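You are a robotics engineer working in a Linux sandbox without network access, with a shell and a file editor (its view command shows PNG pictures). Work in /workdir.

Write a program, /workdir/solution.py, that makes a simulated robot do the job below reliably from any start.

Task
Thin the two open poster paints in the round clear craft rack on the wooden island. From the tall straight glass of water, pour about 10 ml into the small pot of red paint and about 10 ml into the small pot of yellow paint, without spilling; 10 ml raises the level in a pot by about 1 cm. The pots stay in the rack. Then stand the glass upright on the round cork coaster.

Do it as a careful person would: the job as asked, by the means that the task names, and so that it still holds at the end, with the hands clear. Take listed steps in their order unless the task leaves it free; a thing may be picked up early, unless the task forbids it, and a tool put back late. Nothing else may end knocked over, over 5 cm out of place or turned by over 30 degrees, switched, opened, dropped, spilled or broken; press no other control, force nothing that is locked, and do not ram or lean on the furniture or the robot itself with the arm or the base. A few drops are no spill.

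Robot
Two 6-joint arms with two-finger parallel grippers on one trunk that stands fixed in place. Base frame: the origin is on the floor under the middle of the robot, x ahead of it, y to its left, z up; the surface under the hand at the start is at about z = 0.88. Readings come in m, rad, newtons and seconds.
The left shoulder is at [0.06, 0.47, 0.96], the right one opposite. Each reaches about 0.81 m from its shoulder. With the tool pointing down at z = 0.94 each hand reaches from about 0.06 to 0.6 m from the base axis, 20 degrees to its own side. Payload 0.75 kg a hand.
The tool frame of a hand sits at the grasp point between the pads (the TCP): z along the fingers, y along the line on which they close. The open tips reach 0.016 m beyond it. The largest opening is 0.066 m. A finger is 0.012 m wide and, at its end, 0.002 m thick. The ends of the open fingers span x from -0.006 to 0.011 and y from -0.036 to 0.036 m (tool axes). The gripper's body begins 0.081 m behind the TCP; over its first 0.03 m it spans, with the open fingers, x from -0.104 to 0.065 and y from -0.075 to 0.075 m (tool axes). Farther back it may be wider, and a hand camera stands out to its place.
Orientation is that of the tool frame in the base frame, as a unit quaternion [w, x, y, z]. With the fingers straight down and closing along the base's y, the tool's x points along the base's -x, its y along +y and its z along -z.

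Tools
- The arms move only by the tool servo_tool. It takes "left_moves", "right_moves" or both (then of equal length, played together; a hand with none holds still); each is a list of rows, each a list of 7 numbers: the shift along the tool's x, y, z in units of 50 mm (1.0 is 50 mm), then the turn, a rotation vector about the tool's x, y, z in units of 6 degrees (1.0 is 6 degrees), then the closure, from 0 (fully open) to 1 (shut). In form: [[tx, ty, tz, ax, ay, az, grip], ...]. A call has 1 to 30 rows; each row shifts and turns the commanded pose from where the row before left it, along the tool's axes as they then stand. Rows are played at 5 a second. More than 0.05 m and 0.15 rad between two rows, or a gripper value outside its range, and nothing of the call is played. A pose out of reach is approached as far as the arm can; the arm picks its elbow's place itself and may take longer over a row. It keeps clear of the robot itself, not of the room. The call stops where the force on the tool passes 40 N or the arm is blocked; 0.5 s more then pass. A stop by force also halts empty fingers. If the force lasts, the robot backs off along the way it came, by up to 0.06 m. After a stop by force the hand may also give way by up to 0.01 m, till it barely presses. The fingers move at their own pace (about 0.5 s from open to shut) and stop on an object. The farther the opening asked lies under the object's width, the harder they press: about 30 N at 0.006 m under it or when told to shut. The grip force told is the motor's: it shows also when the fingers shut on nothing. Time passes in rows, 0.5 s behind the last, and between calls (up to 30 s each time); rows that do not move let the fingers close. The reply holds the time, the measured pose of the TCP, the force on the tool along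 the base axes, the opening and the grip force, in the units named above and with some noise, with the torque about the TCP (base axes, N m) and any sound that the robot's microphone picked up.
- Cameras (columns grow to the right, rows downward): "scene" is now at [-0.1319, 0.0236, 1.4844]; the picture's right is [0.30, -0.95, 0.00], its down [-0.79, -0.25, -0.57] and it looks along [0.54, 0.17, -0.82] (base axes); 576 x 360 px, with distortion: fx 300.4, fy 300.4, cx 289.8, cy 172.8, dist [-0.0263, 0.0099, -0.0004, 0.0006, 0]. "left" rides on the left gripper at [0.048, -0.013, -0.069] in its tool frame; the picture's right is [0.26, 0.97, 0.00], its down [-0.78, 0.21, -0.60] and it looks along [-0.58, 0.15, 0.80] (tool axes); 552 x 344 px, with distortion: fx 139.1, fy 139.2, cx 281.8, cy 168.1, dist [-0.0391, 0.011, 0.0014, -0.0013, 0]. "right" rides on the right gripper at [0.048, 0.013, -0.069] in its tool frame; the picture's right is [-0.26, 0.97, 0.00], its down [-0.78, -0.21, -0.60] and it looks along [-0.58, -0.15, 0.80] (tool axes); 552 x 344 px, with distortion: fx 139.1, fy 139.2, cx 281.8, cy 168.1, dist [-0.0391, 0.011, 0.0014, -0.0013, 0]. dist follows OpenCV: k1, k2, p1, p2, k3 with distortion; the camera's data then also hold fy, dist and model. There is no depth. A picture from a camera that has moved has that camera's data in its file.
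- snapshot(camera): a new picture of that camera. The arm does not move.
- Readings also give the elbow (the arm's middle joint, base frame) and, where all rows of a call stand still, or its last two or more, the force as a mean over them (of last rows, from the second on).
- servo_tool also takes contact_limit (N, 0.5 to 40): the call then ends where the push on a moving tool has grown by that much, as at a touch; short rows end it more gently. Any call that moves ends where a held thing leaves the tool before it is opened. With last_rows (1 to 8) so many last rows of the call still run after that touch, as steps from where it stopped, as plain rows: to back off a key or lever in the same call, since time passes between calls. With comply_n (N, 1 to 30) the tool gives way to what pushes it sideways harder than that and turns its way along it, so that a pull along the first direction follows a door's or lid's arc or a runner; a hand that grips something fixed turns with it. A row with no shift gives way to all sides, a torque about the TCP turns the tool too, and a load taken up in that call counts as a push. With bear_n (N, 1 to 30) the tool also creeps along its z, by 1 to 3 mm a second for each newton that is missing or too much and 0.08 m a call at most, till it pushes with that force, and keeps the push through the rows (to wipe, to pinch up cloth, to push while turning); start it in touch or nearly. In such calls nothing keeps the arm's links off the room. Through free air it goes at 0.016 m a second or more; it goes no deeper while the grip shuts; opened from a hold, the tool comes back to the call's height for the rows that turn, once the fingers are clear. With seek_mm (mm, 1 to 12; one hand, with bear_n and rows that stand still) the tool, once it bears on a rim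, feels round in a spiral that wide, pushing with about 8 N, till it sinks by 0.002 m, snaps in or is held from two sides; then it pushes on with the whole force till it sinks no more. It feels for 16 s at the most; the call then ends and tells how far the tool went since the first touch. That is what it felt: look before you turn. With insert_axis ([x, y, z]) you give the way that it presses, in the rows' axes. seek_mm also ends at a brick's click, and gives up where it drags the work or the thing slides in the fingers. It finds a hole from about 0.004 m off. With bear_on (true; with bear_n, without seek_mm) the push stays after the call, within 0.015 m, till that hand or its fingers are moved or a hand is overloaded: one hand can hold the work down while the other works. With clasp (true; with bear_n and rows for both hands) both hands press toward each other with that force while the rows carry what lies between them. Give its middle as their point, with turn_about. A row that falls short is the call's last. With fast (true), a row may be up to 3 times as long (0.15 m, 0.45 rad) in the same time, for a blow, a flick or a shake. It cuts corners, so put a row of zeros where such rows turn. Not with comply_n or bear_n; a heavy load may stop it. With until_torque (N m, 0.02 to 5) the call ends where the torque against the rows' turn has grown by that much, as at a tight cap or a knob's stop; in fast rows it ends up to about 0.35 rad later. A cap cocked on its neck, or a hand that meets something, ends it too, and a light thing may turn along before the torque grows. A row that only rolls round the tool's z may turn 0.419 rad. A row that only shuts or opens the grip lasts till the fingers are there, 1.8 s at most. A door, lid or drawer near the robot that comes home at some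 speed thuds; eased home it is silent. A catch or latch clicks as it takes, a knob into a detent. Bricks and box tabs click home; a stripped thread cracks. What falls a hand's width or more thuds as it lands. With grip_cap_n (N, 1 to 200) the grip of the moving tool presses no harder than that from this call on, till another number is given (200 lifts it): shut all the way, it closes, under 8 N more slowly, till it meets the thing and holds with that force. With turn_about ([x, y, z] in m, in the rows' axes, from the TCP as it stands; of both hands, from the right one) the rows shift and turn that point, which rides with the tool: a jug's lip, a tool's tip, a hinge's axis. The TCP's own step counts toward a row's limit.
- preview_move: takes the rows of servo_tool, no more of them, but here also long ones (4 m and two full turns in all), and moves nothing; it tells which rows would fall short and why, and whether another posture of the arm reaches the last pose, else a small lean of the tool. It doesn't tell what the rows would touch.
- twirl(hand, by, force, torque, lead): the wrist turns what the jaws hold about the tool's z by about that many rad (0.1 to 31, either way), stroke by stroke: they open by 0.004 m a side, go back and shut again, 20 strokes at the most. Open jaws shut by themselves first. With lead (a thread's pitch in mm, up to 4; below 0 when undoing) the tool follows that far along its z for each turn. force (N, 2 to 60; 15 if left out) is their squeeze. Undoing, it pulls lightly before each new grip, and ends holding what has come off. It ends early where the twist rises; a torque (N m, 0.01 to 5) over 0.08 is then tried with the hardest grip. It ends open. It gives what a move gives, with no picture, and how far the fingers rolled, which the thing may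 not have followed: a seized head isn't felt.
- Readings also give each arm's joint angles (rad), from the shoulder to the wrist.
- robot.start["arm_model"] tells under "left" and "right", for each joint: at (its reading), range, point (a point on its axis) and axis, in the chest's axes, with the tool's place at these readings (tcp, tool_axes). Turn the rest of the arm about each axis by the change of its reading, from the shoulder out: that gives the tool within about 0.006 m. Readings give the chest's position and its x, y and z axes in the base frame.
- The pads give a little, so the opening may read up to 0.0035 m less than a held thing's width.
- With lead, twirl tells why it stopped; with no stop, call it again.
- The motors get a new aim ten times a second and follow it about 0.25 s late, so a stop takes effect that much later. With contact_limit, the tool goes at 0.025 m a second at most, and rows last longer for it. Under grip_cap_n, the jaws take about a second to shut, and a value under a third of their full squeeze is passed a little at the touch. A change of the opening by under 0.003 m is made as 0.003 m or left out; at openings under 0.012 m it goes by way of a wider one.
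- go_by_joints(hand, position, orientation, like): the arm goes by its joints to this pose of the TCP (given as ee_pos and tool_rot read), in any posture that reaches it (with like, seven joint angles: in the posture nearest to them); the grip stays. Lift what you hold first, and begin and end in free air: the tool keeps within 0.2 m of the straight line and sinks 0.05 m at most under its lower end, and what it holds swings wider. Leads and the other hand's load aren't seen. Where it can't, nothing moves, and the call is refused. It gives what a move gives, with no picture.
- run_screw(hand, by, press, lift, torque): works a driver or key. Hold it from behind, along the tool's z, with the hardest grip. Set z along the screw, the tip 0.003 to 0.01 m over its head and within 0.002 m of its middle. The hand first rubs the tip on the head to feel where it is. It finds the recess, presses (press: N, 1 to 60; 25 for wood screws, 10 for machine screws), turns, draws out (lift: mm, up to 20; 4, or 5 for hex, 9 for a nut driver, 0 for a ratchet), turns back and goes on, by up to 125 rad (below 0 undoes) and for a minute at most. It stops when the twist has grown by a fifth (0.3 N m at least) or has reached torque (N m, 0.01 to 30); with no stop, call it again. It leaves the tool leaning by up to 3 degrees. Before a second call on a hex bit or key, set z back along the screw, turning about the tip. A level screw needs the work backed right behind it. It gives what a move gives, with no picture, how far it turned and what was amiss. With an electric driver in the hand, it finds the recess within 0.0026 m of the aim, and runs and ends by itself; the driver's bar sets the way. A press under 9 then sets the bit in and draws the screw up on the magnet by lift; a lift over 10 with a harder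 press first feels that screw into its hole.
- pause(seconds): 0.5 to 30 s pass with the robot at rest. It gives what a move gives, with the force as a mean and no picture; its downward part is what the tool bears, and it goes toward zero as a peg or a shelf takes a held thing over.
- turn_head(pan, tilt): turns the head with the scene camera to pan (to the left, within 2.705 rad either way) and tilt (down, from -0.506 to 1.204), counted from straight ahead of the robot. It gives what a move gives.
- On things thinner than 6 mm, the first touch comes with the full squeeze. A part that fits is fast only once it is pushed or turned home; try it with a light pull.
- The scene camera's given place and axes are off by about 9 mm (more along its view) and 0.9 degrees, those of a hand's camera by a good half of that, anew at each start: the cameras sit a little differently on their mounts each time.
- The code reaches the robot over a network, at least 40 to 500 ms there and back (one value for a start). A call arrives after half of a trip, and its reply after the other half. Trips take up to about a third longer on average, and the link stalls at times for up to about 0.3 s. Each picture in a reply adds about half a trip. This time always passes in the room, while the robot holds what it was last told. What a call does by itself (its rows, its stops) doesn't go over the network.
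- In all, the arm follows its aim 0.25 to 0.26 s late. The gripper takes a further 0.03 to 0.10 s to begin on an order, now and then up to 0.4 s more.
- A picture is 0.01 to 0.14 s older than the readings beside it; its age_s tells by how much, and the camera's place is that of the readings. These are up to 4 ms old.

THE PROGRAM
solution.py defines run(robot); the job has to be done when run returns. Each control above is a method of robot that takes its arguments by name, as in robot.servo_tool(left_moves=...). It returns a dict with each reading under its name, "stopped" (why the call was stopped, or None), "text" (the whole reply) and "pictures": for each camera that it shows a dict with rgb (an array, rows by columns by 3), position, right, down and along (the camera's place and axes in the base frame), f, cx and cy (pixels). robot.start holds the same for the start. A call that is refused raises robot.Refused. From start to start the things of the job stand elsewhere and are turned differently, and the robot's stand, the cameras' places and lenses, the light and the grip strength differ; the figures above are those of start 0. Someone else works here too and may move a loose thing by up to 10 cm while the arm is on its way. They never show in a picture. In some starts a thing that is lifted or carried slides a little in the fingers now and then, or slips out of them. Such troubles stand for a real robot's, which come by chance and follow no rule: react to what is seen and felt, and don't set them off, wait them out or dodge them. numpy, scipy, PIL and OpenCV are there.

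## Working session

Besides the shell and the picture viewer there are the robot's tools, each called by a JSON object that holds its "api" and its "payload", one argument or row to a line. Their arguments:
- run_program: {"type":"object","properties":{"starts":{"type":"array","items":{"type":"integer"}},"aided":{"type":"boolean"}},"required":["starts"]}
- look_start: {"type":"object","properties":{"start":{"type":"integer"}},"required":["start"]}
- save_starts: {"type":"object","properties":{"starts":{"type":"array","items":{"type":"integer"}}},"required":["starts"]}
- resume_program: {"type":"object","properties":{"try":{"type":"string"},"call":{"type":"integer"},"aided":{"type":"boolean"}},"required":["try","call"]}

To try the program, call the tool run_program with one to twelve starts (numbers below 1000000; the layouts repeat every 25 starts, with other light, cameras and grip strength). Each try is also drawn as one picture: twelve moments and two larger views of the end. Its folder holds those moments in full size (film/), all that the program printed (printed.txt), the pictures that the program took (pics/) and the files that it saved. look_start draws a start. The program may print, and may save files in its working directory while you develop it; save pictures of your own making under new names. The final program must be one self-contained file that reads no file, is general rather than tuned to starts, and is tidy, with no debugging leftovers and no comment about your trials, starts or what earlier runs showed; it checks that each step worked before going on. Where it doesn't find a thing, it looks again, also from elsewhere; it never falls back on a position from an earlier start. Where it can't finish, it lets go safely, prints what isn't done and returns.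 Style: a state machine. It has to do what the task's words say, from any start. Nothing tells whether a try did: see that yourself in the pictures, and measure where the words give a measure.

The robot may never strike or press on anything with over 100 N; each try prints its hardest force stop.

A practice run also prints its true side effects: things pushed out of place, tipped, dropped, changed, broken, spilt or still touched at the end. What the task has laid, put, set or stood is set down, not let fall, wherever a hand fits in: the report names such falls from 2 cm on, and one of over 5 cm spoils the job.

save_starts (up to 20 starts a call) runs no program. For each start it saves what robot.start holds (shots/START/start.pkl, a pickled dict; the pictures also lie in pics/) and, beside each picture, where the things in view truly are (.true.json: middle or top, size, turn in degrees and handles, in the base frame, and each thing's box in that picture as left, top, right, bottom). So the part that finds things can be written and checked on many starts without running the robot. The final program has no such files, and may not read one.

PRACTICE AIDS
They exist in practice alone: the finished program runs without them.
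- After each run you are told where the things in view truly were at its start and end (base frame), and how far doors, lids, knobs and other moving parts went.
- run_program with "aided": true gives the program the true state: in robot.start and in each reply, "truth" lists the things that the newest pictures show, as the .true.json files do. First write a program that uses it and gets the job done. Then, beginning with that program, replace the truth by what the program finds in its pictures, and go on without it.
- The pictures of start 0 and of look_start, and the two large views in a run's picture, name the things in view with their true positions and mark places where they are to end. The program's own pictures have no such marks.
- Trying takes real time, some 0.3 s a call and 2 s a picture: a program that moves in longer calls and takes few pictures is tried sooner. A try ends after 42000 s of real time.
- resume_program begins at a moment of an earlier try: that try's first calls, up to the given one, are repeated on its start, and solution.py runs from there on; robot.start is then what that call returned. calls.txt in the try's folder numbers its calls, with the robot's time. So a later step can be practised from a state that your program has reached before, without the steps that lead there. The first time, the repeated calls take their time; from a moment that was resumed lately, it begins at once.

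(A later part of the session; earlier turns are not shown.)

```bash
cd /workdir/dev; ls; wc -l src/*; cat src/60_job.py
```

```text
an14.py
an14b.py
b1.py
b2.py
b3.py
band.py
band2.py
baretest.py
before_wrap.py
build.py
co1.py
co2.py
co3.py
co4.py
coframes.pkl
contact.py
corks.pkl
cotest.py
crop.py
ctest.py
ctest2.py
ctest3.py
ctest4.py
cyc.py
dk.py
dsim.py
dsim2.py
dsim3.py
dsim4.py
dsim5.py
dsim6.py
dump.py
e1.py
e10.py
e11.py
e12.py
e13.py
e2.py
e3.py
e4.py
e5.py
e6.py
e7.py
e8.py
e9.py
edge.py
em.pkl
em.py
em2.pkl
em2.py
emv.py
emv2.py
ev.py
explore.py
far.py
farx.py
fin.py
fing.py
fing2.py
fitg.py
fitp.py
force.py
force2.py
fov.py
fr14.pkl
fr14b.pkl
g2.py
gdbg.py
gfalse.py
gfit.py
gl1.py
gsheet.py
gtest.py
gtune.py
gv.py
gv2.py
gw.py
hook.py
hs.py
last.py
layouts.py
ld.py
lib.py
lib0.py
lib1.py
lint.py
lv.py
m0.png
m1.png
m2.png
mkexp.py
mkres.py
mkseq.py
mkseq3.py
mont.py
nframes.py
nopour.py
ov.py
ovf.py
pa.py
pe.py
pf.py
pf2.py
plantest.py
potfit.pkl
potfit.py
pots.py
potset.pkl
potset.py
pour_dry.txt
pour_wet.txt
pour_wet_035.txt
pr.py
prof.pkl
prof.py
pshow.py
ptest.py
ptest2.py
py_.py
rackov.py
rackov2.py
rackov3.py
rd.py
reach.py
reg.py
reg2.py
reg3.py
reg4.py
rel.py
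relmap.py
rep3.py
rep4.py
rimfit.py
s.png
s1.png
s2.png
scan.py
scenes.pkl
scenetest.py
seq1.py
seq2.pkl
seq3.pkl
seqs.pkl
seqs.py
seqv.py
sheet.py
show.py
sights.pkl
slip.py
solution_035.py
sq.py
sq2.py
src
src_ctx10
src_ctx11
src_ctx12
src_ctx13
src_ctx7
src_ctx8
src_ctx9
src_run035
stest.py
sub.py
sv.py
t1.py
t2.py
t3.py
t4.py
tab.py
takes.pkl
takes.py
tk.py
top.py
tq.py
truthml.py
tv.py
vis0.py
vis1.py
wetframes.pkl
wetn.py
wframes.py
why.py
why2.py
wl.pkl
wl1.py
wl2.py
wl3.py
wl4.py
wshow.py
wtest.py
x_low.py
x_res.py
z.png
zoom.py
  105 src/10_base.py
   70 src/20_kin.py
  190 src/30_vision.py
  289 src/32_close.py
  261 src/40_plan.py
  101 src/45_dose.py
  137 src/50_arm.py
  584 src/60_job.py
 1737 total
# ---------------------------------------------------------------- the job

HEAD_POSES = ((-0.05, 0.85), (-0.4, 0.75), (0.3, 0.9), (-0.15, 0.6), (-0.2, 1.1))

# Least scores for a thing to count as seen, and as kept in sight where it is known to be.
GLASS_SEEN, GLASS_KEPT, OUTLINE_SEEN, OUTLINE_KEPT = 0.62, 0.42, 0.42, 0.3
COASTER_SEEN, CORK_CLEAR, CORK_SEEN, CORK_KEPT = 0.62, 0.52, 0.38, 0.28
POT_SEEN, POT_KEPT = 0.33, 0.2

MOST_AIMS, MOST_TROUBLES, MOST_STEPS = 3, 18, 200


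class Job:
    """The state machine. Each state is a method that returns the next state, or None at the end.

    survey -> choose -> take -> choose -> aim -> read_level <-> pour, the same for the
    second pot, then choose -> set_on_coaster -> finish

    Where one arm does not reach both the glass and the next place, or the glass has slid in the
    fingers, stand_aside or put_back sets it on the table to be taken anew. Trouble in a state leads to recover.
    """

    def __init__(self, robot):
        self.robot = robot
        self.arms = {hand: Arm(robot, hand) for hand in SIDE}
        self.mishaps = (Trouble, robot.Refused, ValueError, IndexError)
        self.world = self.bare = self.home = self.stance = self.table_offset = None
        self.arm, self.hold, self.up = None, None, UP
        self.to_thin, self.pourers, self.doses = ["red", "yellow"], {}, {}
        self.way, self.mouth, self.pot_up = None, None, UP
        self.tried, self.setbacks = [], Counter()
        self.stale = self.doubtful = self.on_coaster = False
        self.troubles, self.relayed = 0, False

    def run(self):
        state, steps = self.survey, 0
        while state is not None:
            steps += 1
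            if (steps > MOST_STEPS or self.troubles > MOST_TROUBLES) and state != self.finish:
                state = self.give_up
            note("STATE", state.__name__)
            try:
                state = state()
            except self.mishaps as trouble:
                print(f"{state.__name__}: {trouble}")
                note("TROUBLE", str(trouble), "" if isinstance(trouble, Trouble) else __import__("traceback").format_exc())
                self.troubles += 1
                state = self.recover

    # ------------------------------------------------------------ states

    def survey(self):
        """With the arms out of the way, finds the rack, the glass and the coaster with the head's camera."""
        for arm in self.arms.values():
            if self.hold is not None and arm is self.arm:
                self.hold_aside()
            else:
                self.park(arm)
        world, former = None, self.world
        for pan, tilt in HEAD_POSES:
            self.robot.turn_head(pan=pan, tilt=tilt)
            view = View(self.robot.snapshot(camera="scene")["pictures"]["scene"])
            rack = None if world else find_rack(view)
            if rack:
                world, self.bare = World(*rack), bare_spots(view)
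            if world and world.glass is None and self.hold is None:
                foot, score = find_glass(view, world.pivot)
                note("glass", foot, score)
                known = former and former.glass is not None and norm(foot + former.offset - former.glass) < 0.06
                world.glass = foot if score > (GLASS_KEPT if known else GLASS_SEEN) else None
            if world and world.coaster is None:
                spot, score = find_coaster(view, world.pivot)
                note("coaster from head", spot, score)
                world.coaster = spot if score > COASTER_SEEN else None
            found = world and (world.glass is not None or self.hold is not None)
            if found and world.coaster is not None:
                break
        if not found:
            self.troubles += 4
            raise Trouble("the rack or the standing glass was not found")
        if former:
            world.shift(former.offset)
            world.coaster = former.coaster if world.coaster is None else world.coaster
        self.world, self.stale = world, False
        return self.choose

    def choose(self):
        """Decides which arm does what next."""
        dose = self.doses.get(self.to_thin[0]) if self.to_thin else None
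        if dose and dose.over():
            print(f"The {self.to_thin.pop(0)} paint has got about {dose.given():.1f} ml.")
            self.tried = []
        hand = self.pourer(self.to_thin[0]) if self.to_thin else "right"
        if self.hold is None:
            self.arm = self.arms[hand]
            if self.stance_score(hand, self.world.glass) < (0.0 if self.relayed else 0.014):
                self.arm = max(self.arms.values(), key=lambda arm: self.stance_score(arm.hand, self.world.glass))
                self.setbacks[hand] += self.relayed
            return self.take
        if self.arm.hand != hand or not self.hold_serves():
            return self.stand_aside
        return self.aim if self.to_thin else self.set_on_coaster

    def take(self):
        """Takes the glass under its rim and lifts it."""
        arm, world = self.arm, self.world
        if arm.grip:
            arm.set_grip(0.0)
        rim, axis = self.sight_glass(self.taking_stance())
        stance = self.taking_stance()
        self.go(arm, stance.before)
        rim, axis = self.standing_glass(arm.look(), rim, axis, 0.04)
        for distance, looks in ((0.045, 1), (0.03, 4), (0.018, 1), (0.0, 1)):
            for _ in range(looks):
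                axes = turn_onto(UP, axis) @ standing_pose(USUAL_HOLD, world.glass, stance.azimuth)[1]
                place = stand_off(rim - axes @ USUAL_HOLD.rim, stance.azimuth, distance)
                arm.settle(place, axes, tries=1 if distance else 2, pace=0.2)
                rim, axis = self.standing_glass(arm.look(), rim, axis, 0.025 if distance > 0.04 else 0.018)
                note("aside", (rim - GRIP_UNDER_RIM * axis - arm.place) @ arm.axes * 1e3)
                if abs((rim - GRIP_UNDER_RIM * axis - arm.place) @ arm.axes[:, 1]) < 0.0013:
                    break
        if norm(rim - arm.place - arm.axes @ USUAL_HOLD.rim) > 0.01:
            raise Trouble("the glass is not between the fingers")
        world.shift((rim - GLASS_HEIGHT * UP - world.glass) * UP)
        self.home, self.table_offset, world.glass = world.glass - world.offset, world.offset, None
        self.hold, self.up = Hold((rim - arm.place) @ arm.axes, axis @ arm.axes), axis
        self.on_coaster, self.stance, self.tried = False, stance, []
        arm.set_grip(1.0)
        self.check_hold()
        self.up = arm.axes @ self.hold.axis
        for rise in (0.025, LIFT - 0.025):
            arm.glide(arm.place + rise * UP, arm.axes)
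            self.check_hold()
            if not self.hold_serves():
                return self.put_back
        self.relayed = False
        return self.choose

    def put_back(self):
        """Lowers a glass that has slid in the fingers as it was lifted straight back to where it stood."""
        print("The glass slid in the fingers and is put back.")
        self.troubles += 1
        self.lower(self.home + self.world.offset, self.stance)
        self.let_go(self.stance)
        return self.choose

    def aim(self):
        """Brings the glass, tilted short of pouring, to the pot, correcting by the pot's picture on the way down."""
        arm, colour = self.arm, self.to_thin[0]
        way = self.pouring_way(colour)
        if way is None or len(self.tried) >= MOST_AIMS:
            print(f"aim: the {arm.hand} hand's grip does not serve for the {colour} pot")
            self.troubles += 2
            self.setbacks[arm.hand, colour] += 1
            del self.pourers[colour]
            return self.stand_aside
        self.tried.append(way)
        self.go(arm, way.hover)
        mouth, up = self.sight_pot(colour), UP
        if not fit_to_pour(self.hold):
            return self.choose
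        self.world.shift(mouth - self.world.pots[colour])
        way = self.pouring_way(colour, near=way)
        for above in (0.06, 0.025, 0.008, 0.0, 0.0, 0.0, 0.0):
            hold = self.hold
            place, axes = pouring_pose(hold, mouth, way.azimuth, way.spin, way.height, up)
            arm.settle(raised(arm.hand, hold, place, axes, above), tilted(hold, axes, READY_TILT, up),
                       tries=1 if above else 2)
            view = self.check_hold()
            if slid(hold, self.hold):
                raise Trouble("the glass slid in the fingers")
            if arm.borne:
                note("borne", way.height)
                way = way._replace(height=way.height + 0.008)
            mouth, axis, seen = fit_pot(self.past_glass(view), colour, mouth, up, 0.015 if above > 0.05 else 0.008)
            note("pot", colour, mouth * 1e3, axis[:2] / DEG, seen)
            if seen < (POT_KEPT if colour in self.doses else POT_SEEN):
                raise Trouble(f"the {colour} pot was lost from sight")
            up = unit(up + 0.4 * (axis - up))
            self.way, self.mouth, self.pot_up = way, mouth, up
            miss = self.lip_miss(mouth)
            note("miss", miss * 1e3)
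            if above == 0 and norm(miss[:2]) < 0.002 and -0.002 < miss[2] < 0.004 and not arm.borne:
                break
        if norm(miss[:2]) > 0.004 or not -0.003 < miss[2] < 0.007 or arm.borne:
            raise Trouble(f"the lip could not be brought over the {colour} pot")
        if colour in self.doses:
            self.doses[colour].unsettle(1.5 * DEG)
        arm.relax()
        arm.roll(np.array([0.4, 0.8, 1.0]) * roll_for(self.hold, arm.aimed_axes(), REST_TILT, up))
        return self.read_level

POUR_STATE

    def stand_aside(self):
        """Stands the glass on the table, for the arm that is needed next to take it."""
        taker = self.pourer(self.to_thin[0]) if self.to_thin else "right"
        self.set_on_table(taker)
        self.relayed = True
        return self.choose if taker == self.arm.hand else self.survey

    def set_on_coaster(self):
        """Stands the glass on the middle of the coaster."""
        arm, world = self.arm, self.world
        if world.coaster is None:
            self.stale = True
            raise Trouble("the coaster was not found")
        former = self.back_to_table()
        stance = self.setting_stance(world.coaster)
        self.go(arm, stance.above, former)
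        expected, world.coaster = world.coaster, self.sight_coaster()
        if norm(world.coaster - expected) > 0.04:
            return self.set_on_coaster
        arm.settle(*self.upright_pose(world.coaster + 0.05 * UP, stance.azimuth), tries=1)
        self.follow_coaster(0.03)
        for last in (False, False, True):
            foot = self.lower(world.coaster, stance)
            world.coaster = at_height(world.coaster, foot[2])
            self.follow_coaster(0.025)
            note("touch", (world.coaster - foot) * 1e3)
            if last or norm(world.coaster - foot) < 0.008:
                break
            arm.glide(arm.place + 0.03 * UP, arm.axes)
        spot, score = find_coaster_below(self.let_go(stance), world.glass, 0.06)
        note("placed", (spot - world.glass) * 1e3, score)
        if score < CORK_SEEN or norm(spot - world.glass) > 0.016:
            raise Trouble("the glass does not stand on the coaster's middle")
        self.on_coaster = True
        return self.finish

    def recover(self):
        """Backs away from whatever went wrong and starts again from a fresh look."""
        self.back_away()
        if self.hold is None:
            return self.survey
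        self.check_hold()
        return self.survey if self.stale else self.choose

    def give_up(self):
        """Stands the glass on the table, if it is still held."""
        for _ in range(3):
            try:
                self.back_away()
                if self.hold is not None:
                    self.set_on_table(self.arm.hand)
                break
            except self.mishaps as trouble:
                print(f"give_up: {trouble}")
        return self.finish

    def finish(self):
        """Takes the hands away and tells what is not done."""
        for arm in self.arms.values():
            try:
                if self.hold is None or arm is not self.arm:
                    self.park(arm)
            except self.mishaps as trouble:
                print(f"finish: {trouble}")
        undone = [f"the {colour} paint has not got its 10 ml" for colour in ("red", "yellow")
                  if colour not in self.doses or not self.doses[colour].enough()]
        undone += [] if self.on_coaster else ["the glass is not on the coaster"]
        print("Not done: " + "; ".join(undone) if undone else "Both paints are thinned; the glass is on the coaster.")

    # ------------------------------------------------------------ choices

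    def hold_serves(self):
        return (fit_to_pour if self.to_thin else fit_to_carry)(self.hold)

    def pourer(self, colour):
        """The hand for a pot: the right one, which also reaches the coaster, unless the left does far better."""
        if colour not in self.pourers:
            scores = {hand: max((way.score for way in plan_pours(self.world, hand, USUAL_HOLD, colour)), default=-1)
< truncated lines 477-515 >
...       arm, world = self.arm, self.world
        home, spots = self.home + world.offset, self.bare + world.offset
        inland = spots[:, 0].min(initial=home[0] + 0.03) + 0.035
        clear = (spots[:, 0] < world.pivot[0] + 0.03) & (spots[:, 1] < world.pivot[1])
        clear &= (norm((spots - world.pivot)[:, :2]) > RACK_RADIUS + 0.065) & (norm(spots - shoulder(taker)) < 0.71)
        if world.coaster is not None:
            clear &= norm((spots - world.coaster)[:, :2]) > COASTER_RADIUS + 0.06

        def worth(spot):
            outward = unit(across(spot - shoulder(taker), UP)) * (1 + self.setbacks[taker])
            short = sum(self.stance_score(taker, spot + more * outward) < 0.01 for more in (0.012, 0.024, 0.036))
            return (min(self.stance_score(arm.hand, spot, self.hold), self.stance_score(taker, spot))
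                    - 0.005 * short * (taker != arm.hand) - 0.2 * max(inland - spot[0], 0) - 0.01 * norm(spot - home))

        spot = max([home, *spots[clear][::clear.sum() // 70 + 1]], key=worth)
        note("relay", spot, worth(spot), clear.sum())
        if worth(spot) < -0.025:
            self.stale = True
            raise Trouble("no bare place on the table can be reached")
        return spot

    def setting_stance(self, foot):
        """The stance for setting the glass on a spot, planned a little short if that lies beyond the easy reach."""
        arm = self.arm
        for short in (0.0, 0.012, 0.024, 0.036, 0.05):
            spot = foot + short * unit(across(shoulder(arm.hand) - foot, UP))
            stances = [way for way in plan_stances(self.world, arm.hand, self.hold, spot)
                       if same_winding(arm.q, way.above)]
            if stances:
                return max(stances, key=lambda way: way.score - 0.002 * effort(arm.q, way.above))
        raise Trouble("the place for the glass cannot be reached")

    def pouring_way(self, colour, near=None):
        """The best way to pour with the present grip, or None. It shuns failed ways, or stays near a given one."""
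        arm = self.arm
        ways = [way for way in plan_pours(self.world, arm.hand, self.hold, colour) if same_winding(arm.q, way.hover)
                and (near is None or way.flip == near.flip and np.abs(way.hover - near.hover).max() < 0.5)]

        def worth(way):
            failures = sum(abs(way.azimuth - old.azimuth) < 10 * DEG and way.spin == old.spin
                           for old in self.tried if old is not near)
            return way.score - 0.001 * effort(arm.q, way.hover) - 0.002 * failures

        note("way", *([(w.azimuth / DEG, w.spin / DEG, w.height, w.flip, w.score * 1e3) for w in [max(ways, key=worth, default=near)] if w] or [(0, 0, 0)])[0])
        return max(ways, key=worth, default=near)

    # ------------------------------------------------------------ looking

    def sight_glass(self, stance):
        """Finds the glass anew from above with the hand's camera, and returns its rim and axis."""
        arm, world = self.arm, self.world
        looks = [inverse(arm.hand, world.glass + 0.26 * UP - back * heading(stance.azimuth),
                         side_grip_axes(stance.azimuth, pitch * DEG), stance.flip)
                 for back, pitch in ((0.13, 40), (0.11, 30), (0.09, 20), (0.07, 12))]
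        looks = [q for q, spare in looks if spare > SPARE_REACH and same_winding(q, stance.before) and q[2] < 2.6
                 and ((q > JOINT_LOW + 0.1) & (q < JOINT_HIGH - 0.1)).all() and world.clearance(arm.hand, q) > 0.035]
        for look in looks[:2] or [stance.above]:
            self.go(arm, look)
            view = arm.look()
            rim, axis, score = fit_standing_glass(view, world.glass + GLASS_HEIGHT * UP, UP, 0.06)
            note("sight", (rim - GLASS_HEIGHT * UP - world.glass) * 1e3, axis[:2] / DEG, score, water_shows(view, rim, axis))
            if score > OUTLINE_SEEN and water_shows(view, rim, axis):
                off = (rim - world.glass) * [1, 1, 0]
                self.doubtful = norm(off) > 0.028 and not self.doubtful
                if self.doubtful:
                    raise Trouble("the glass may have been moved")
                world.shift(off)
                return rim, axis
        self.troubles += 2
        raise Trouble("the hand's camera does not show the glass")

    def standing_glass(self, view, rim, axis, reach):
        """Rim and axis of the standing glass, measured anew."""
        rim, new_axis, score = fit_standing_glass(view, rim, axis, reach)
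        note("rim", rim * 1e3, new_axis[:2] / DEG, score, water_shows(view, rim, new_axis))
        if (score < (OUTLINE_KEPT if water_shows(view, rim, new_axis) else OUTLINE_SEEN)
                or angle_between(new_axis, UP) > 14 * DEG):
            raise Trouble("the glass does not stand where it was seen")
        self.world.glass = at_height(rim, self.world.glass[2])
        return rim, unit(axis + new_axis)

    def check_hold(self):
        """Makes sure that the glass is in the fingers and measures how it sits there. Returns the picture."""
        arm = self.arm
        for sunk in (0.0, 0.03, 0.0):
            if not 0.05 < arm.gap < 0.064:
                self.hold, self.world.glass = None, at_height(arm.place, TABLE + self.world.offset[2])
                raise Trouble("the glass is not in the fingers")
            view = arm.look()
            rim, axis, score = fit_held_glass(arm.in_tool(view), self.hold.rim - sunk * self.hold.axis, self.hold.axis)
            note("hold", rim * 1e3, axis / DEG, score)
            seen, known = Hold(rim, axis), self.hold
            if score > (OUTLINE_SEEN if slid(known, seen) else OUTLINE_KEPT):
                self.hold = seen if slid(known, seen) else Hold((rim + known.rim) / 2, unit(axis + known.axis))
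                return view
        raise Trouble("the held glass was not made out")

    def past_glass(self, view):
        arm = self.arm
        return view.behind(glass_mask(view, arm.place + arm.axes @ self.hold.rim, arm.axes @ self.hold.axis))

    def look_round(self, *shifts):
        """Pictures past the held glass: from here, then from each shift (ahead, left, up) that there is room for."""
        arm = self.arm
        start, axes, ahead = arm.place, arm.axes, unit(across(arm.axes[:, 2], UP))
        yield self.past_glass(self.check_hold())
        for shift in np.array(shifts) @ [ahead, np.cross(UP, ahead), UP]:
            place = drawn_in(arm.hand, start + shift, axes)
            if self.world.clearance(arm.hand, arm.solve(place, axes), self.hold) > 0.01:
                arm.settle(place, axes, tries=1)
                yield self.past_glass(self.check_hold())

    def sight_pot(self, colour):
        """The pot's mouth as the hand's camera finds it from high above."""
        expected = self.world.pots[colour]
        for view in self.look_round((-0.035, 0, 0.02), (0, 0.03, 0.01), (0, -0.03, 0.01)):
            for guess in (expected, at_height(find_pot(view, colour, expected, 0.08)[0], expected[2])):
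                mouth, _, seen = fit_pot(view, colour, guess, UP, 0.045)
                note("sight pot", (mouth - expected) * 1e3, seen)
                if seen > (POT_KEPT if colour in self.doses else POT_SEEN) and norm(mouth - expected) < 0.07:
                    return mouth
        self.stale = True
        raise Trouble(f"the hand's camera does not show the {colour} pot")

    def sight_coaster(self):
        """The coaster's middle as the hand's camera finds it from above, where the glass may hide most of it."""
        sights = []
        for view in self.look_round((0.045, 0, 0), (0.02, -0.04, 0), (0.02, 0.04, 0)):
            sights.append(find_coaster_below(view, self.world.coaster, 0.13))
            note("coaster", sights[-1][0] * 1e3, sights[-1][1])
            if sights[-1][1] > CORK_CLEAR:
                break
        spot, score = max(sights, key=lambda sight: sight[1])
        if score < CORK_SEEN:
            self.stale = True
            raise Trouble("the hand's camera does not show the coaster")
        return spot

    def follow_coaster(self, reach):
        """Makes sure that the coaster is still under the glass, and corrects its place if it shows clearly."""
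        spot, score = find_coaster_below(self.past_glass(self.check_hold()), self.world.coaster, reach)
        note("coaster", spot * 1e3, score)
        if score < CORK_KEPT:
            self.stale = True
            raise Trouble("the coaster is not under the glass")
        if score > CORK_CLEAR:
            self.world.coaster = spot

    def lip_miss(self, mouth):
        """How far the lip would be from its planned place if the glass were now rolled to the tilt for pouring."""
        up = self.pot_up
        axes = tilted(self.hold, self.arm.axes, POUR_TILT, up)
        axis = axes @ self.hold.axis
        lip = self.arm.place + axes @ self.hold.rim - GLASS_RADIUS * unit(across(up, axis))
        return lip - (mouth + self.way.height * up - LIP_BACK * unit(across(axis, up)))

    # ------------------------------------------------------------ moving

    def go(self, arm, goal, *other_worlds):
        hold = self.hold if arm is self.arm else None
        route = plan_route((self.world, *other_worlds), arm.hand, hold, arm.q, goal)
        note("route", arm.hand, arm.q, route)
        if route is None:
            raise Trouble(f"the {arm.hand} arm has no clear way")
        arm.travel(route, 1.0 if hold is None else 0.7)

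    def park(self, arm):
        if arm.place[2] < TABLE + 0.24:
            arm.glide(drawn_in(arm.hand, at_height(arm.place, TABLE + 0.25), arm.axes), arm.axes, 0.7)
        if np.abs(arm.q - PARKED).max() > 0.15:
            if self.world is None:
                arm.travel([PARKED])
            else:
                self.go(arm, PARKED)

    def hold_aside(self):
        """Holds the glass up at the arm's own side, out of the head's view of the table."""
        arm = self.arm
        aside = [inverse(arm.hand, *standing_pose(self.hold, shoulder(arm.hand) + [0.36, 0, 0.1], azimuth), flip)[0]
                 for azimuth, flip in grid((-0.6, 0.6), (1, -1))]
        self.go(arm, min(aside, key=lambda q: effort(arm.q, q) + 10 * (not same_winding(arm.q, q))))

    def back_away(self):
        """Takes the held glass up, or draws the open fingers back from the standing one."""
        arm = self.arm
        if self.hold is not None:
            self.rise()
        elif arm is not None and arm.place[2] < TABLE + 0.19:
            arm.set_grip(0.0)
            arm.glide(arm.place - STAND_OFF * arm.axes[:, 2], arm.axes)

    def rise(self):
        """Rolls the held glass back from a pouring tilt and takes it up, clear of the rack."""
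        arm, hold = self.arm, self.hold
        if tilt_of(hold, arm.axes, self.pot_up) > READY_TILT + 2 * DEG:
            arm.roll(np.array([0.3, 0.6, 0.85, 1.0]) * roll_for(hold, arm.axes, READY_TILT, self.pot_up))
        place, axes = arm.place, arm.axes
        height = TABLE + 0.21 + self.world.offset[2] - place[2]
        if height > 0.03:
            arm.glide(place + 0.03 * UP, axes)
            easier = tilted(hold, axes, HOVER_TILT) if tilt_of(hold, axes) > HOVER_TILT else axes
            arm.glide(raised(arm.hand, hold, place, easier, height), easier, 0.5)

    def back_to_table(self):
        """Shifts the world back to how the arm found it at the glass, since its errors at a pot are others.

        Returns the world as it was, which still holds where the arm now is.
        """
        former = copy(self.world)
        self.world.shift(self.table_offset - self.world.offset)
        return former

    def set_on_table(self, taker):
        """Stands the glass on bare table, well in from its edge."""
        former = self.back_to_table()
        foot = self.bare_place(taker)
        stance = self.setting_stance(foot)
        self.go(self.arm, stance.above, former)
        margin = table_margin(self.past_glass(self.check_hold()), foot)
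        note("margin", margin * 1e3)
        if margin < GLASS_RADIUS + 0.007:
            self.table_offset = self.table_offset + [GLASS_RADIUS + 0.014 - margin, 0, 0]
            raise Trouble("the place for the glass is too near the table's edge")
        self.lower(foot, stance)
        self.let_go(stance)

    def upright_pose(self, foot, azimuth):
        """Tool pose for the glass upright on a spot, by the vertical that was measured when it was taken."""
        axes = turn_onto(UP, self.up) @ standing_pose(self.hold, foot, azimuth)[1]
        return foot + GLASS_HEIGHT * self.up - axes @ self.hold.rim, axes

    def lower(self, foot, stance):
        """Lowers the glass on to a spot until it is borne, and returns where its foot then is."""
        arm = self.arm
        self.check_hold()
        place, axes = self.upright_pose(foot, stance.azimuth)
        over = np.clip(arm.place[2] - place[2], 0, 0.03)
        arm.settle(place + over * UP, axes, tries=2)
        arm.glide(place + 0.6 * over * UP, axes, 0.15)
        stalled, drift = 0, arm.drift
        while stalled < (1 if arm.borne else 3):
            height, (aim_place, aim_axes) = arm.place[2], forward(arm.hand, arm.aim)[:2]
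            arm.play(np.array([arm.solve(aim_place - s * UP, aim_axes) for s in (0.002, 0.004, 0.006)]))
            note("lower", (arm.place - place) * 1e3, arm.borne)
            stalled = stalled + 1 if height - arm.place[2] < 0.002 else 0
            if arm.place[2] < place[2] - 0.04 or aim_place[2] < place[2] - 0.08:
                raise Trouble("the glass did not come to stand")
        arm.drift = drift
        arm.relax()
        return arm.place + arm.axes @ (self.hold.rim - GLASS_HEIGHT * self.hold.axis)

    def let_go(self, stance):
        """Lets go of the standing glass and backs away. Returns a picture of what lies round it.

        A glass that was set down a little aslant leans on one finger, so the hand gives way to it as it leaves.
        """
        arm, hold = self.arm, self.hold
        rim, axis = arm.place + arm.axes @ hold.rim, arm.axes @ hold.axis
        arm.set_grip(0.0)
        self.hold, self.world.glass = None, rim - GLASS_HEIGHT * UP
        for back in (0.0, 0.003, 0.007, 0.01, STAND_OFF - 0.02):
            rim, axis, _ = fit_standing_glass(arm.look(), rim, axis, 0.008, 3.5 * DEG)
            aside = across(rim - arm.place, axis) @ arm.axes[:, 1] - across(hold.rim, hold.axis)[1]
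            note("lean", aside * 1e3, (rim - GLASS_HEIGHT * UP - self.world.glass) * 1e3, axis[:2] / DEG, _)
            place = arm.place + 1.5 * np.clip(aside, -0.0025, 0.0025) * arm.axes[:, 1]
            arm.glide(stand_off(place, stance.azimuth, back), arm.axes, 0.2)
        view = arm.look()
        rim, axis = self.standing_glass(view, rim, axis, 0.015)
        self.world.glass = rim - GLASS_HEIGHT * axis
        return view.behind(glass_mask(view, rim, axis))


def run(robot):
    Job(robot).run()
```

```bash
cd /workdir/dev; cat src/40_plan.py; ls ../runs | tail -30
```

```text
# ---------------------------------------------------------------- planning

GRIP_PITCH, GRIP_UNDER_RIM, GRIP_DEPTH = 12 * DEG, 0.04, 0.003
POUR_TILT, READY_TILT, CARRY_TILT, HOVER_TILT = 77 * DEG, 62 * DEG, 58 * DEG, 55 * DEG
LIP_BACK = 0.006
HOVER_UP, LIFT, STAND_OFF = 0.12, 0.1, 0.07
ROUTE_MARGIN, MOST_TWIST, AXES_ERROR = 0.045, 0.4, 3 * DEG

Hold = namedtuple("Hold", "rim axis")
Hold.__doc__ = "The middle of the glass's rim and the glass's axis, in the tool's frame."
Stance = namedtuple("Stance", "azimuth flip before above score")
Stance.__doc__ = "A way to take or set down the glass, with the postures at the stand-off and over the spot."
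Pour = namedtuple("Pour", "azimuth spin height flip hover score")
Pour.__doc__ = "A way to pour: where the glass points, how it is spun on its axis, the lip's height over the pot."

_GRIP_AXES = side_grip_axes(0.0, GRIP_PITCH)
USUAL_HOLD = Hold(_GRIP_AXES.T @ [-GRIP_DEPTH, 0, GRIP_UNDER_RIM], _GRIP_AXES.T @ UP)


def slid(before, now):
    return norm(now.rim - before.rim) > 0.003 or angle_between(now.axis, before.axis) > 4 * DEG


def fit_to_carry(hold):
    return hold.rim @ hold.axis > 0.02


def fit_to_pour(hold):
    """Whether the glass still sits in the fingers nearly as it is meant to."""
    under_rim = hold.rim @ hold.axis
    return (angle_between(hold.axis, USUAL_HOLD.axis) < 10 * DEG and 0.03 < under_rim < 0.052
            and norm(across(hold.rim, hold.axis) - across(USUAL_HOLD.rim, USUAL_HOLD.axis)) < 0.01)


def hand_points(hand, closed_by=0.0):
    """Points on the fingers, the gripper's body, the camera and its bracket, in the tool's frame."""
    fingers = ((16, -1, 9, 36), (5, -5, 11, 39), (-5, -9, 13, 43), (-20, -14, 17, 50), (-33, -19, 25, 56),
               (-45, -23, 24, 58), (-60, -20, 18, 58))
    points = [(x, s * (y - closed_by), z) for z, x0, x1, y in fingers for x in (x0, x1) for s in (1, -1)]
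    points += [(x, y, z) for x in (-17, 15) for y in (-75, 75) for z in (-72, -95)]
    points += [(x, 13 * SIDE[hand] + y, z) for x, z in ((52, -60), (63, -72)) for y in (-10, 10)]
    points += [(x, y, z) for x, z in ((-105, -108), (-99, -90), (-75, -130), (-60, -85)) for y in (-28, 0, 28)]
    return np.array(points) * 1e-3


def glass_points(hold):
    depths = (0.0, 0.012, 0.024, 0.036, 0.048, 0.06, 0.075, 0.1, GLASS_HEIGHT)
    return np.vstack([circle(hold.rim - d * hold.axis, hold.axis, GLASS_RADIUS, 20)[0] for d in depths])


def post_distance(points, centre, radius, top):
    """Distance from an upright cylinder that stands on the table."""
    out, over = norm(points[..., :2] - centre[:2]) - radius, points[..., 2] - top
    return np.hypot(np.maximum(out, 0), np.maximum(over, 0)) + np.minimum(np.maximum(out, over), 0)


class World:
    """Where the things were last seen. Pots are given by their mouths, the glass by its foot.

    The head's camera and each arm have errors of their own, so `shift` moves everything
    together to where a hand's camera finds one of the things.
    """

    def __init__(self, pots, rack_yaw):
        self.pots, self.glass, self.coaster = pots, None, None
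        self.rack_axes = about(2, rack_yaw)
        self.pivot = at_height(pots["yellow"] - self.rack_axes @ RACK_YELLOW, TABLE)
        self.offset = np.zeros(3)

    def shift(self, by):
        self.offset, self.pivot = self.offset + by, self.pivot + by
        self.pots = {colour: pot + by for colour, pot in self.pots.items()}
        self.glass, self.coaster = (None if thing is None else thing + by for thing in (self.glass, self.coaster))

    def distance(self, points, without=()):
        """Distance from the nearest obstacle. What lies beyond the things of the job counts as one."""
        points = points - self.offset[2] * UP
        x, y, z = np.moveaxis(points, -1, 0)
        far = 0.1 + max(thing[0] for thing in (self.pivot, self.glass, self.coaster) if thing is not None)
        before_divider = RACK_DIVIDER - (points - self.pivot) @ self.rack_axes[:, 0]
        parts = [z - TABLE,
                 np.maximum(z - TRUNK_TOP, x - self.offset[0] - TRUNK_FRONT),
                 np.maximum(z - LOOSE_LID_TOP, self.pivot[1] + RACK_RADIUS + 0.02 - y),
                 np.maximum(z - TALL_THINGS_TOP, far - x),
                 post_distance(points, self.pivot, RACK_RADIUS, RACK_FRONT_TOP),
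                 np.maximum(post_distance(points, self.pivot, RACK_RADIUS, RACK_WALL_TOP), before_divider),
                 np.maximum(post_distance(points, self.pivot, RACK_RADIUS + 0.004, RACK_CONTENTS_TOP),
                            before_divider + 0.01)]
        parts += [post_distance(points, self.pivot + self.rack_axes @ lid, POT_RADIUS, LID_TOP) for lid in RACK_LIDS]
        parts += [post_distance(points, pot, POT_BORE, POT_TOP) for colour, pot in self.pots.items()
                  if colour not in without]
        if self.glass is not None and "glass" not in without:
            parts.append(post_distance(points, self.glass, GLASS_RADIUS, TABLE + GLASS_HEIGHT))
        return np.min(parts, 0)

    def clearance(self, hand, q, hold=None, without=()):
        """Least distance of the arm, and of the glass if it is held, from the obstacles."""
        place, axes, wrist, elbow = forward(hand, q)
        points = hand_points(hand) if hold is None else np.vstack([hand_points(hand, 3), glass_points(hold)])
        placed = place[..., None, :] + points @ np.swapaxes(axes, -1, -2)
        tool = self.distance(placed, without) - AXES_ERROR * norm(points)
        spine = [wrist + f * (place - wrist) for f in (0.35, 0.18)]
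        spine += [wrist + f * (elbow - wrist) for f in (0.0, 0.15, 0.3, 0.5, 0.75)]
        return np.minimum(tool.min(-1), self.distance(np.stack(spine, -2), without).min(-1) - 0.04)


def glass_frame(hold):
    """Axes of the held glass in the tool's frame: z along the glass, x the way the fingers point."""
    ahead = unit(across(UP, hold.axis))
    return np.column_stack([ahead, np.cross(hold.axis, ahead), hold.axis])


def standing_pose(hold, foot, azimuth):
    """Tool pose that has the held glass upright with its foot at a given place."""
    axes = about(2, azimuth) @ glass_frame(hold).T
    return foot + GLASS_HEIGHT * UP - axes @ hold.rim, axes


def stand_off(place, azimuth, distance):
    """A place on the slightly falling line along which the fingers come to the glass."""
    return place + distance * (0.45 * UP - heading(azimuth))


def pouring_pose(hold, mouth, azimuth, spin, height, up=UP):
    """Tool pose that has the glass at the tilt for pouring, its lip over the near half of a pot's mouth."""
    swing = turn_onto(UP, up) @ about(2, azimuth)
    tipped = swing @ about(1, POUR_TILT)
    rim = mouth + np.multiply.outer(height, up) - LIP_BACK * swing[..., 0] - GLASS_RADIUS * tipped[..., 0]
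    axes = tipped @ about(2, spin) @ glass_frame(hold).T
    return rim - axes @ hold.rim, axes


def tilt_of(hold, axes, up=UP):
    return angle_between(axes @ hold.axis, up)


def twist_of(hold, axes):
    """The share of the glass's weight that tries to swing it about the line between the pads."""
    return np.abs((np.cross(axes @ hold.axis, UP) * axes[..., 1]).sum(-1))


def roll_for(hold, axes, tilt, up=UP):
    """The least roll about the tool's z that gives the glass a tilt."""
    a, u = hold.axis, up @ axes
    rolled = np.arctan2(u[..., 0] * a[1] - u[..., 1] * a[0], u[..., 0] * a[0] + u[..., 1] * a[1])
    cosine = (np.cos(tilt) - a[2] * u[..., 2]) / (norm(a[:2]) * norm(u[..., :2]))
    return np.sign(rolled) * np.arccos(np.clip(cosine, -1, 1)) - rolled


def tilted(hold, axes, tilt, up=UP):
    return axes @ about(2, roll_for(hold, axes, tilt, up))


def raised(hand, hold, place, axes, height):
    """A place on the way up from a pouring pose: straight up, then also back, which keeps the pot in the picture."""
    if height <= 0.02:
        return place + height * UP
    back = 0.5 * unit(across(axes[..., 2], UP)) + 0.3 * unit(across(axes @ hold.axis, UP))
    return drawn_in(hand, place + height * UP - (height - 0.02) * back, axes)


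def past_finger(hand, place, axes, point):
    """How far a point lies on the open side of the lower finger's edge, as the hand's camera sees it."""
    eye, local = camera_place(hand), np.einsum("...i,...ij->...j", point - place, axes)
    local[..., 1], side = np.abs(local[..., 1]), np.sign(local[..., 1:2])
    eye = eye * np.concatenate([np.ones_like(side), side, np.ones_like(side)], -1)
    return ((local - eye) * unit(np.cross([0.024, 0.055, -0.045] - eye, [0.009, 0.033, 0.016] - eye))).sum(-1)


def plan_pours(world, hand, hold, colour):
    """The ways in which a hand can pour into a pot with its off-centre camera on the low side, the best first."""
    spins, heights = SIDE[hand] * np.arange(70, 91, 5) * DEG, np.arange(0.012, 0.031, 0.003)
    azimuth, spin, height, flip = grid(np.arange(-120, 121, 4) * DEG, spins, heights, (1, -1)).T
    mouth = world.pots[colour]
    place, axes = pouring_pose(hold, mouth, azimuth, spin, height)
    poses = ((0, READY_TILT), (0, POUR_TILT), (0, POUR_TILT + 4 * DEG), (0.04, READY_TILT), (HOVER_UP, HOVER_TILT))
    q, spare = inverse(hand, np.stack([raised(hand, hold, place, axes, rise) for rise, _ in poses]),
                       np.stack([tilted(hold, axes, tilt) for _, tilt in poses]), flip)
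    shown = past_finger(hand, place, tilted(hold, axes, READY_TILT), mouth)
    usable = np.flatnonzero(handy(q, spare).all(0) & (np.abs(q - q[0]) < 1).all((0, 2)) & (shown > 0.008))
    q, spare, place, axes, shown = q[:, usable], spare[0, usable], place[usable], axes[usable], shown[usable]
    room = world.clearance(hand, q, hold, without=(colour, "glass"))
    room = np.minimum(room[:4].min(0), room[4] - 0.02)
    score = (np.minimum(room, 0.003) - 0.4 * (height[usable] - 0.012) + 0.007 - 0.008 * twist_of(hold, axes)
             - 0.3 * np.maximum(0.018 - shown, 0) - 0.1 * np.maximum(0.06 - spare, 0)
             - 0.1 * np.maximum(outreach(q[0])[1] - 0.63, 0) - 0.005 * np.maximum(0.6 - np.abs(q[0, :, 4]), 0))
    ways = [Pour(azimuth[i], spin[i], height[i], flip[i], hover, s)
            for i, hover, s, r in zip(usable, q[4], score, room) if r > 0]
    return sorted(ways, key=lambda way: -way.score)


def plan_stances(world, hand, hold, foot):
    """The ways in which a hand can take the glass from a spot or set it down there, the best first."""
    azimuth, flip = grid(np.arange(-120, 121, 5) * DEG, (1, -1)).T
    place, axes = standing_pose(hold, foot, azimuth)
    places = np.stack([place, stand_off(place, azimuth, STAND_OFF), place + LIFT * UP])
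    q, spare = inverse(hand, places, np.stack([axes] * 3), flip)
    usable = np.flatnonzero(handy(q, spare).all(0) & (np.abs(q - q[0]) < 1).all((0, 2)))
    room = world.clearance(hand, q[:, usable], without=("glass",)).min(0) + 0.005
    score = (np.minimum(room, 0.024) + 0.3 * np.clip(room - 0.024, 0, 0.02)
             - 0.02 * np.maximum(0.6 - np.abs(q[0, usable, 4]), 0) - 0.1 * np.maximum(0.06 - spare[0, usable], 0))
    ways = [Stance(azimuth[i], flip[i], q[1, i], q[2, i], s) for i, s, r in zip(usable, score, room) if r > 0.006]
    return sorted(ways, key=lambda way: -way.score)


def effort(a, b):
    """How long the way between two postures is. Bending the wrist over to its other side counts extra."""
    return norm((a - b) * [1.5, 1.5, 1.0, 0.6, 0.8, 0.5]) + 1.0 * (a[..., 4] * b[..., 4] < 0)


def same_winding(a, b):
    """Whether the wrist gets from one posture to the other without turning the glass over."""
    return abs(a[3] + a[5] - b[3] - b[5]) < np.pi


def plan_route(worlds, hand, hold, start, goal):
    """Postures that lead from start to goal on straight lines in joint space, clear in each of the worlds, or None."""
    def room(q):
        return np.min([world.clearance(hand, q, hold) for world in worlds], 0)

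    ends = np.stack([start, goal])
    end_places, end_room = forward(hand, ends)[0], room(ends)
    if hold is not None:
        end_axes = forward(hand, ends)[1]
        most_tilt = max(CARRY_TILT, tilt_of(hold, end_axes).max() + DEG)
        most_twist = max(MOST_TWIST, twist_of(hold, end_axes).max() + 0.03)

    def free(a, b):
        a, b = np.broadcast_arrays(np.atleast_2d(a), np.atleast_2d(b))
        q = a[:, None] + np.linspace(0, 1, 22)[1:-1, None] * (b - a)[:, None]
        places, axes = forward(hand, q)[:2]
        ok = np.ones(len(q), bool)
        if hold is not None:
            ok = ((tilt_of(hold, axes) < most_tilt) & (twist_of(hold, axes) < most_twist)).all(1)
        near_ends = (end_room - 0.008 + 0.2 * norm(places[ok][:, :, None] - end_places)).min(-1)
        ok[ok] = (room(q[ok]) > np.minimum(near_ends, ROUTE_MARGIN)).all(1)
        return ok

    if free(start, goal)[0]:
        return [goal]
    rng = np.random.default_rng(0)
    for spread in (0.12, 0.25, 0.5):
        vias = start + rng.uniform(-0.1, 1.1, (1000, 1)) * (goal - start) + spread * rng.normal(size=(1000, 6))
        vias -= [0, 0.15, 0.1, 0, 0, 0]
        vias = vias[((vias > JOINT_LOW + 0.15) & (vias < JOINT_HIGH - 0.15)).all(1)
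                    & (vias[:, 2] > 0.95) & (vias[:, 2] < 2.5) & (np.abs(vias[:, 4]) > 0.25)]
        if hold is not None:
            axes = forward(hand, vias)[1]
            vias = vias[(tilt_of(hold, axes) < most_tilt) & (twist_of(hold, axes) < most_twist)]
        vias = vias[room(vias) > ROUTE_MARGIN]
        vias = vias[np.argsort(effort(start, vias) + effort(vias, goal))[:100]]
        out, home = free(start, vias), free(vias, goal)
        if (out & home).any():
            return [vias[out & home][0], goal]
        for via in vias[out][:6]:
            onward = vias[home][free(via, vias[home])]
            if len(onward):
                return [via, onward[0], goal]
    return None


033_start156
033_start181
034_start200
034_start201
034_start202
034_start203
034_start204
034_start205
034_start206
034_start207
034_start208
034_start209
034_start210
034_start211
035_start212
035_start213
035_start214
035_start215
035_start216
035_start217
035_start218
035_start219
035_start220
035_start221
035_start222
035_start223
036_start116
036_start141
036_start16
036_start216
```

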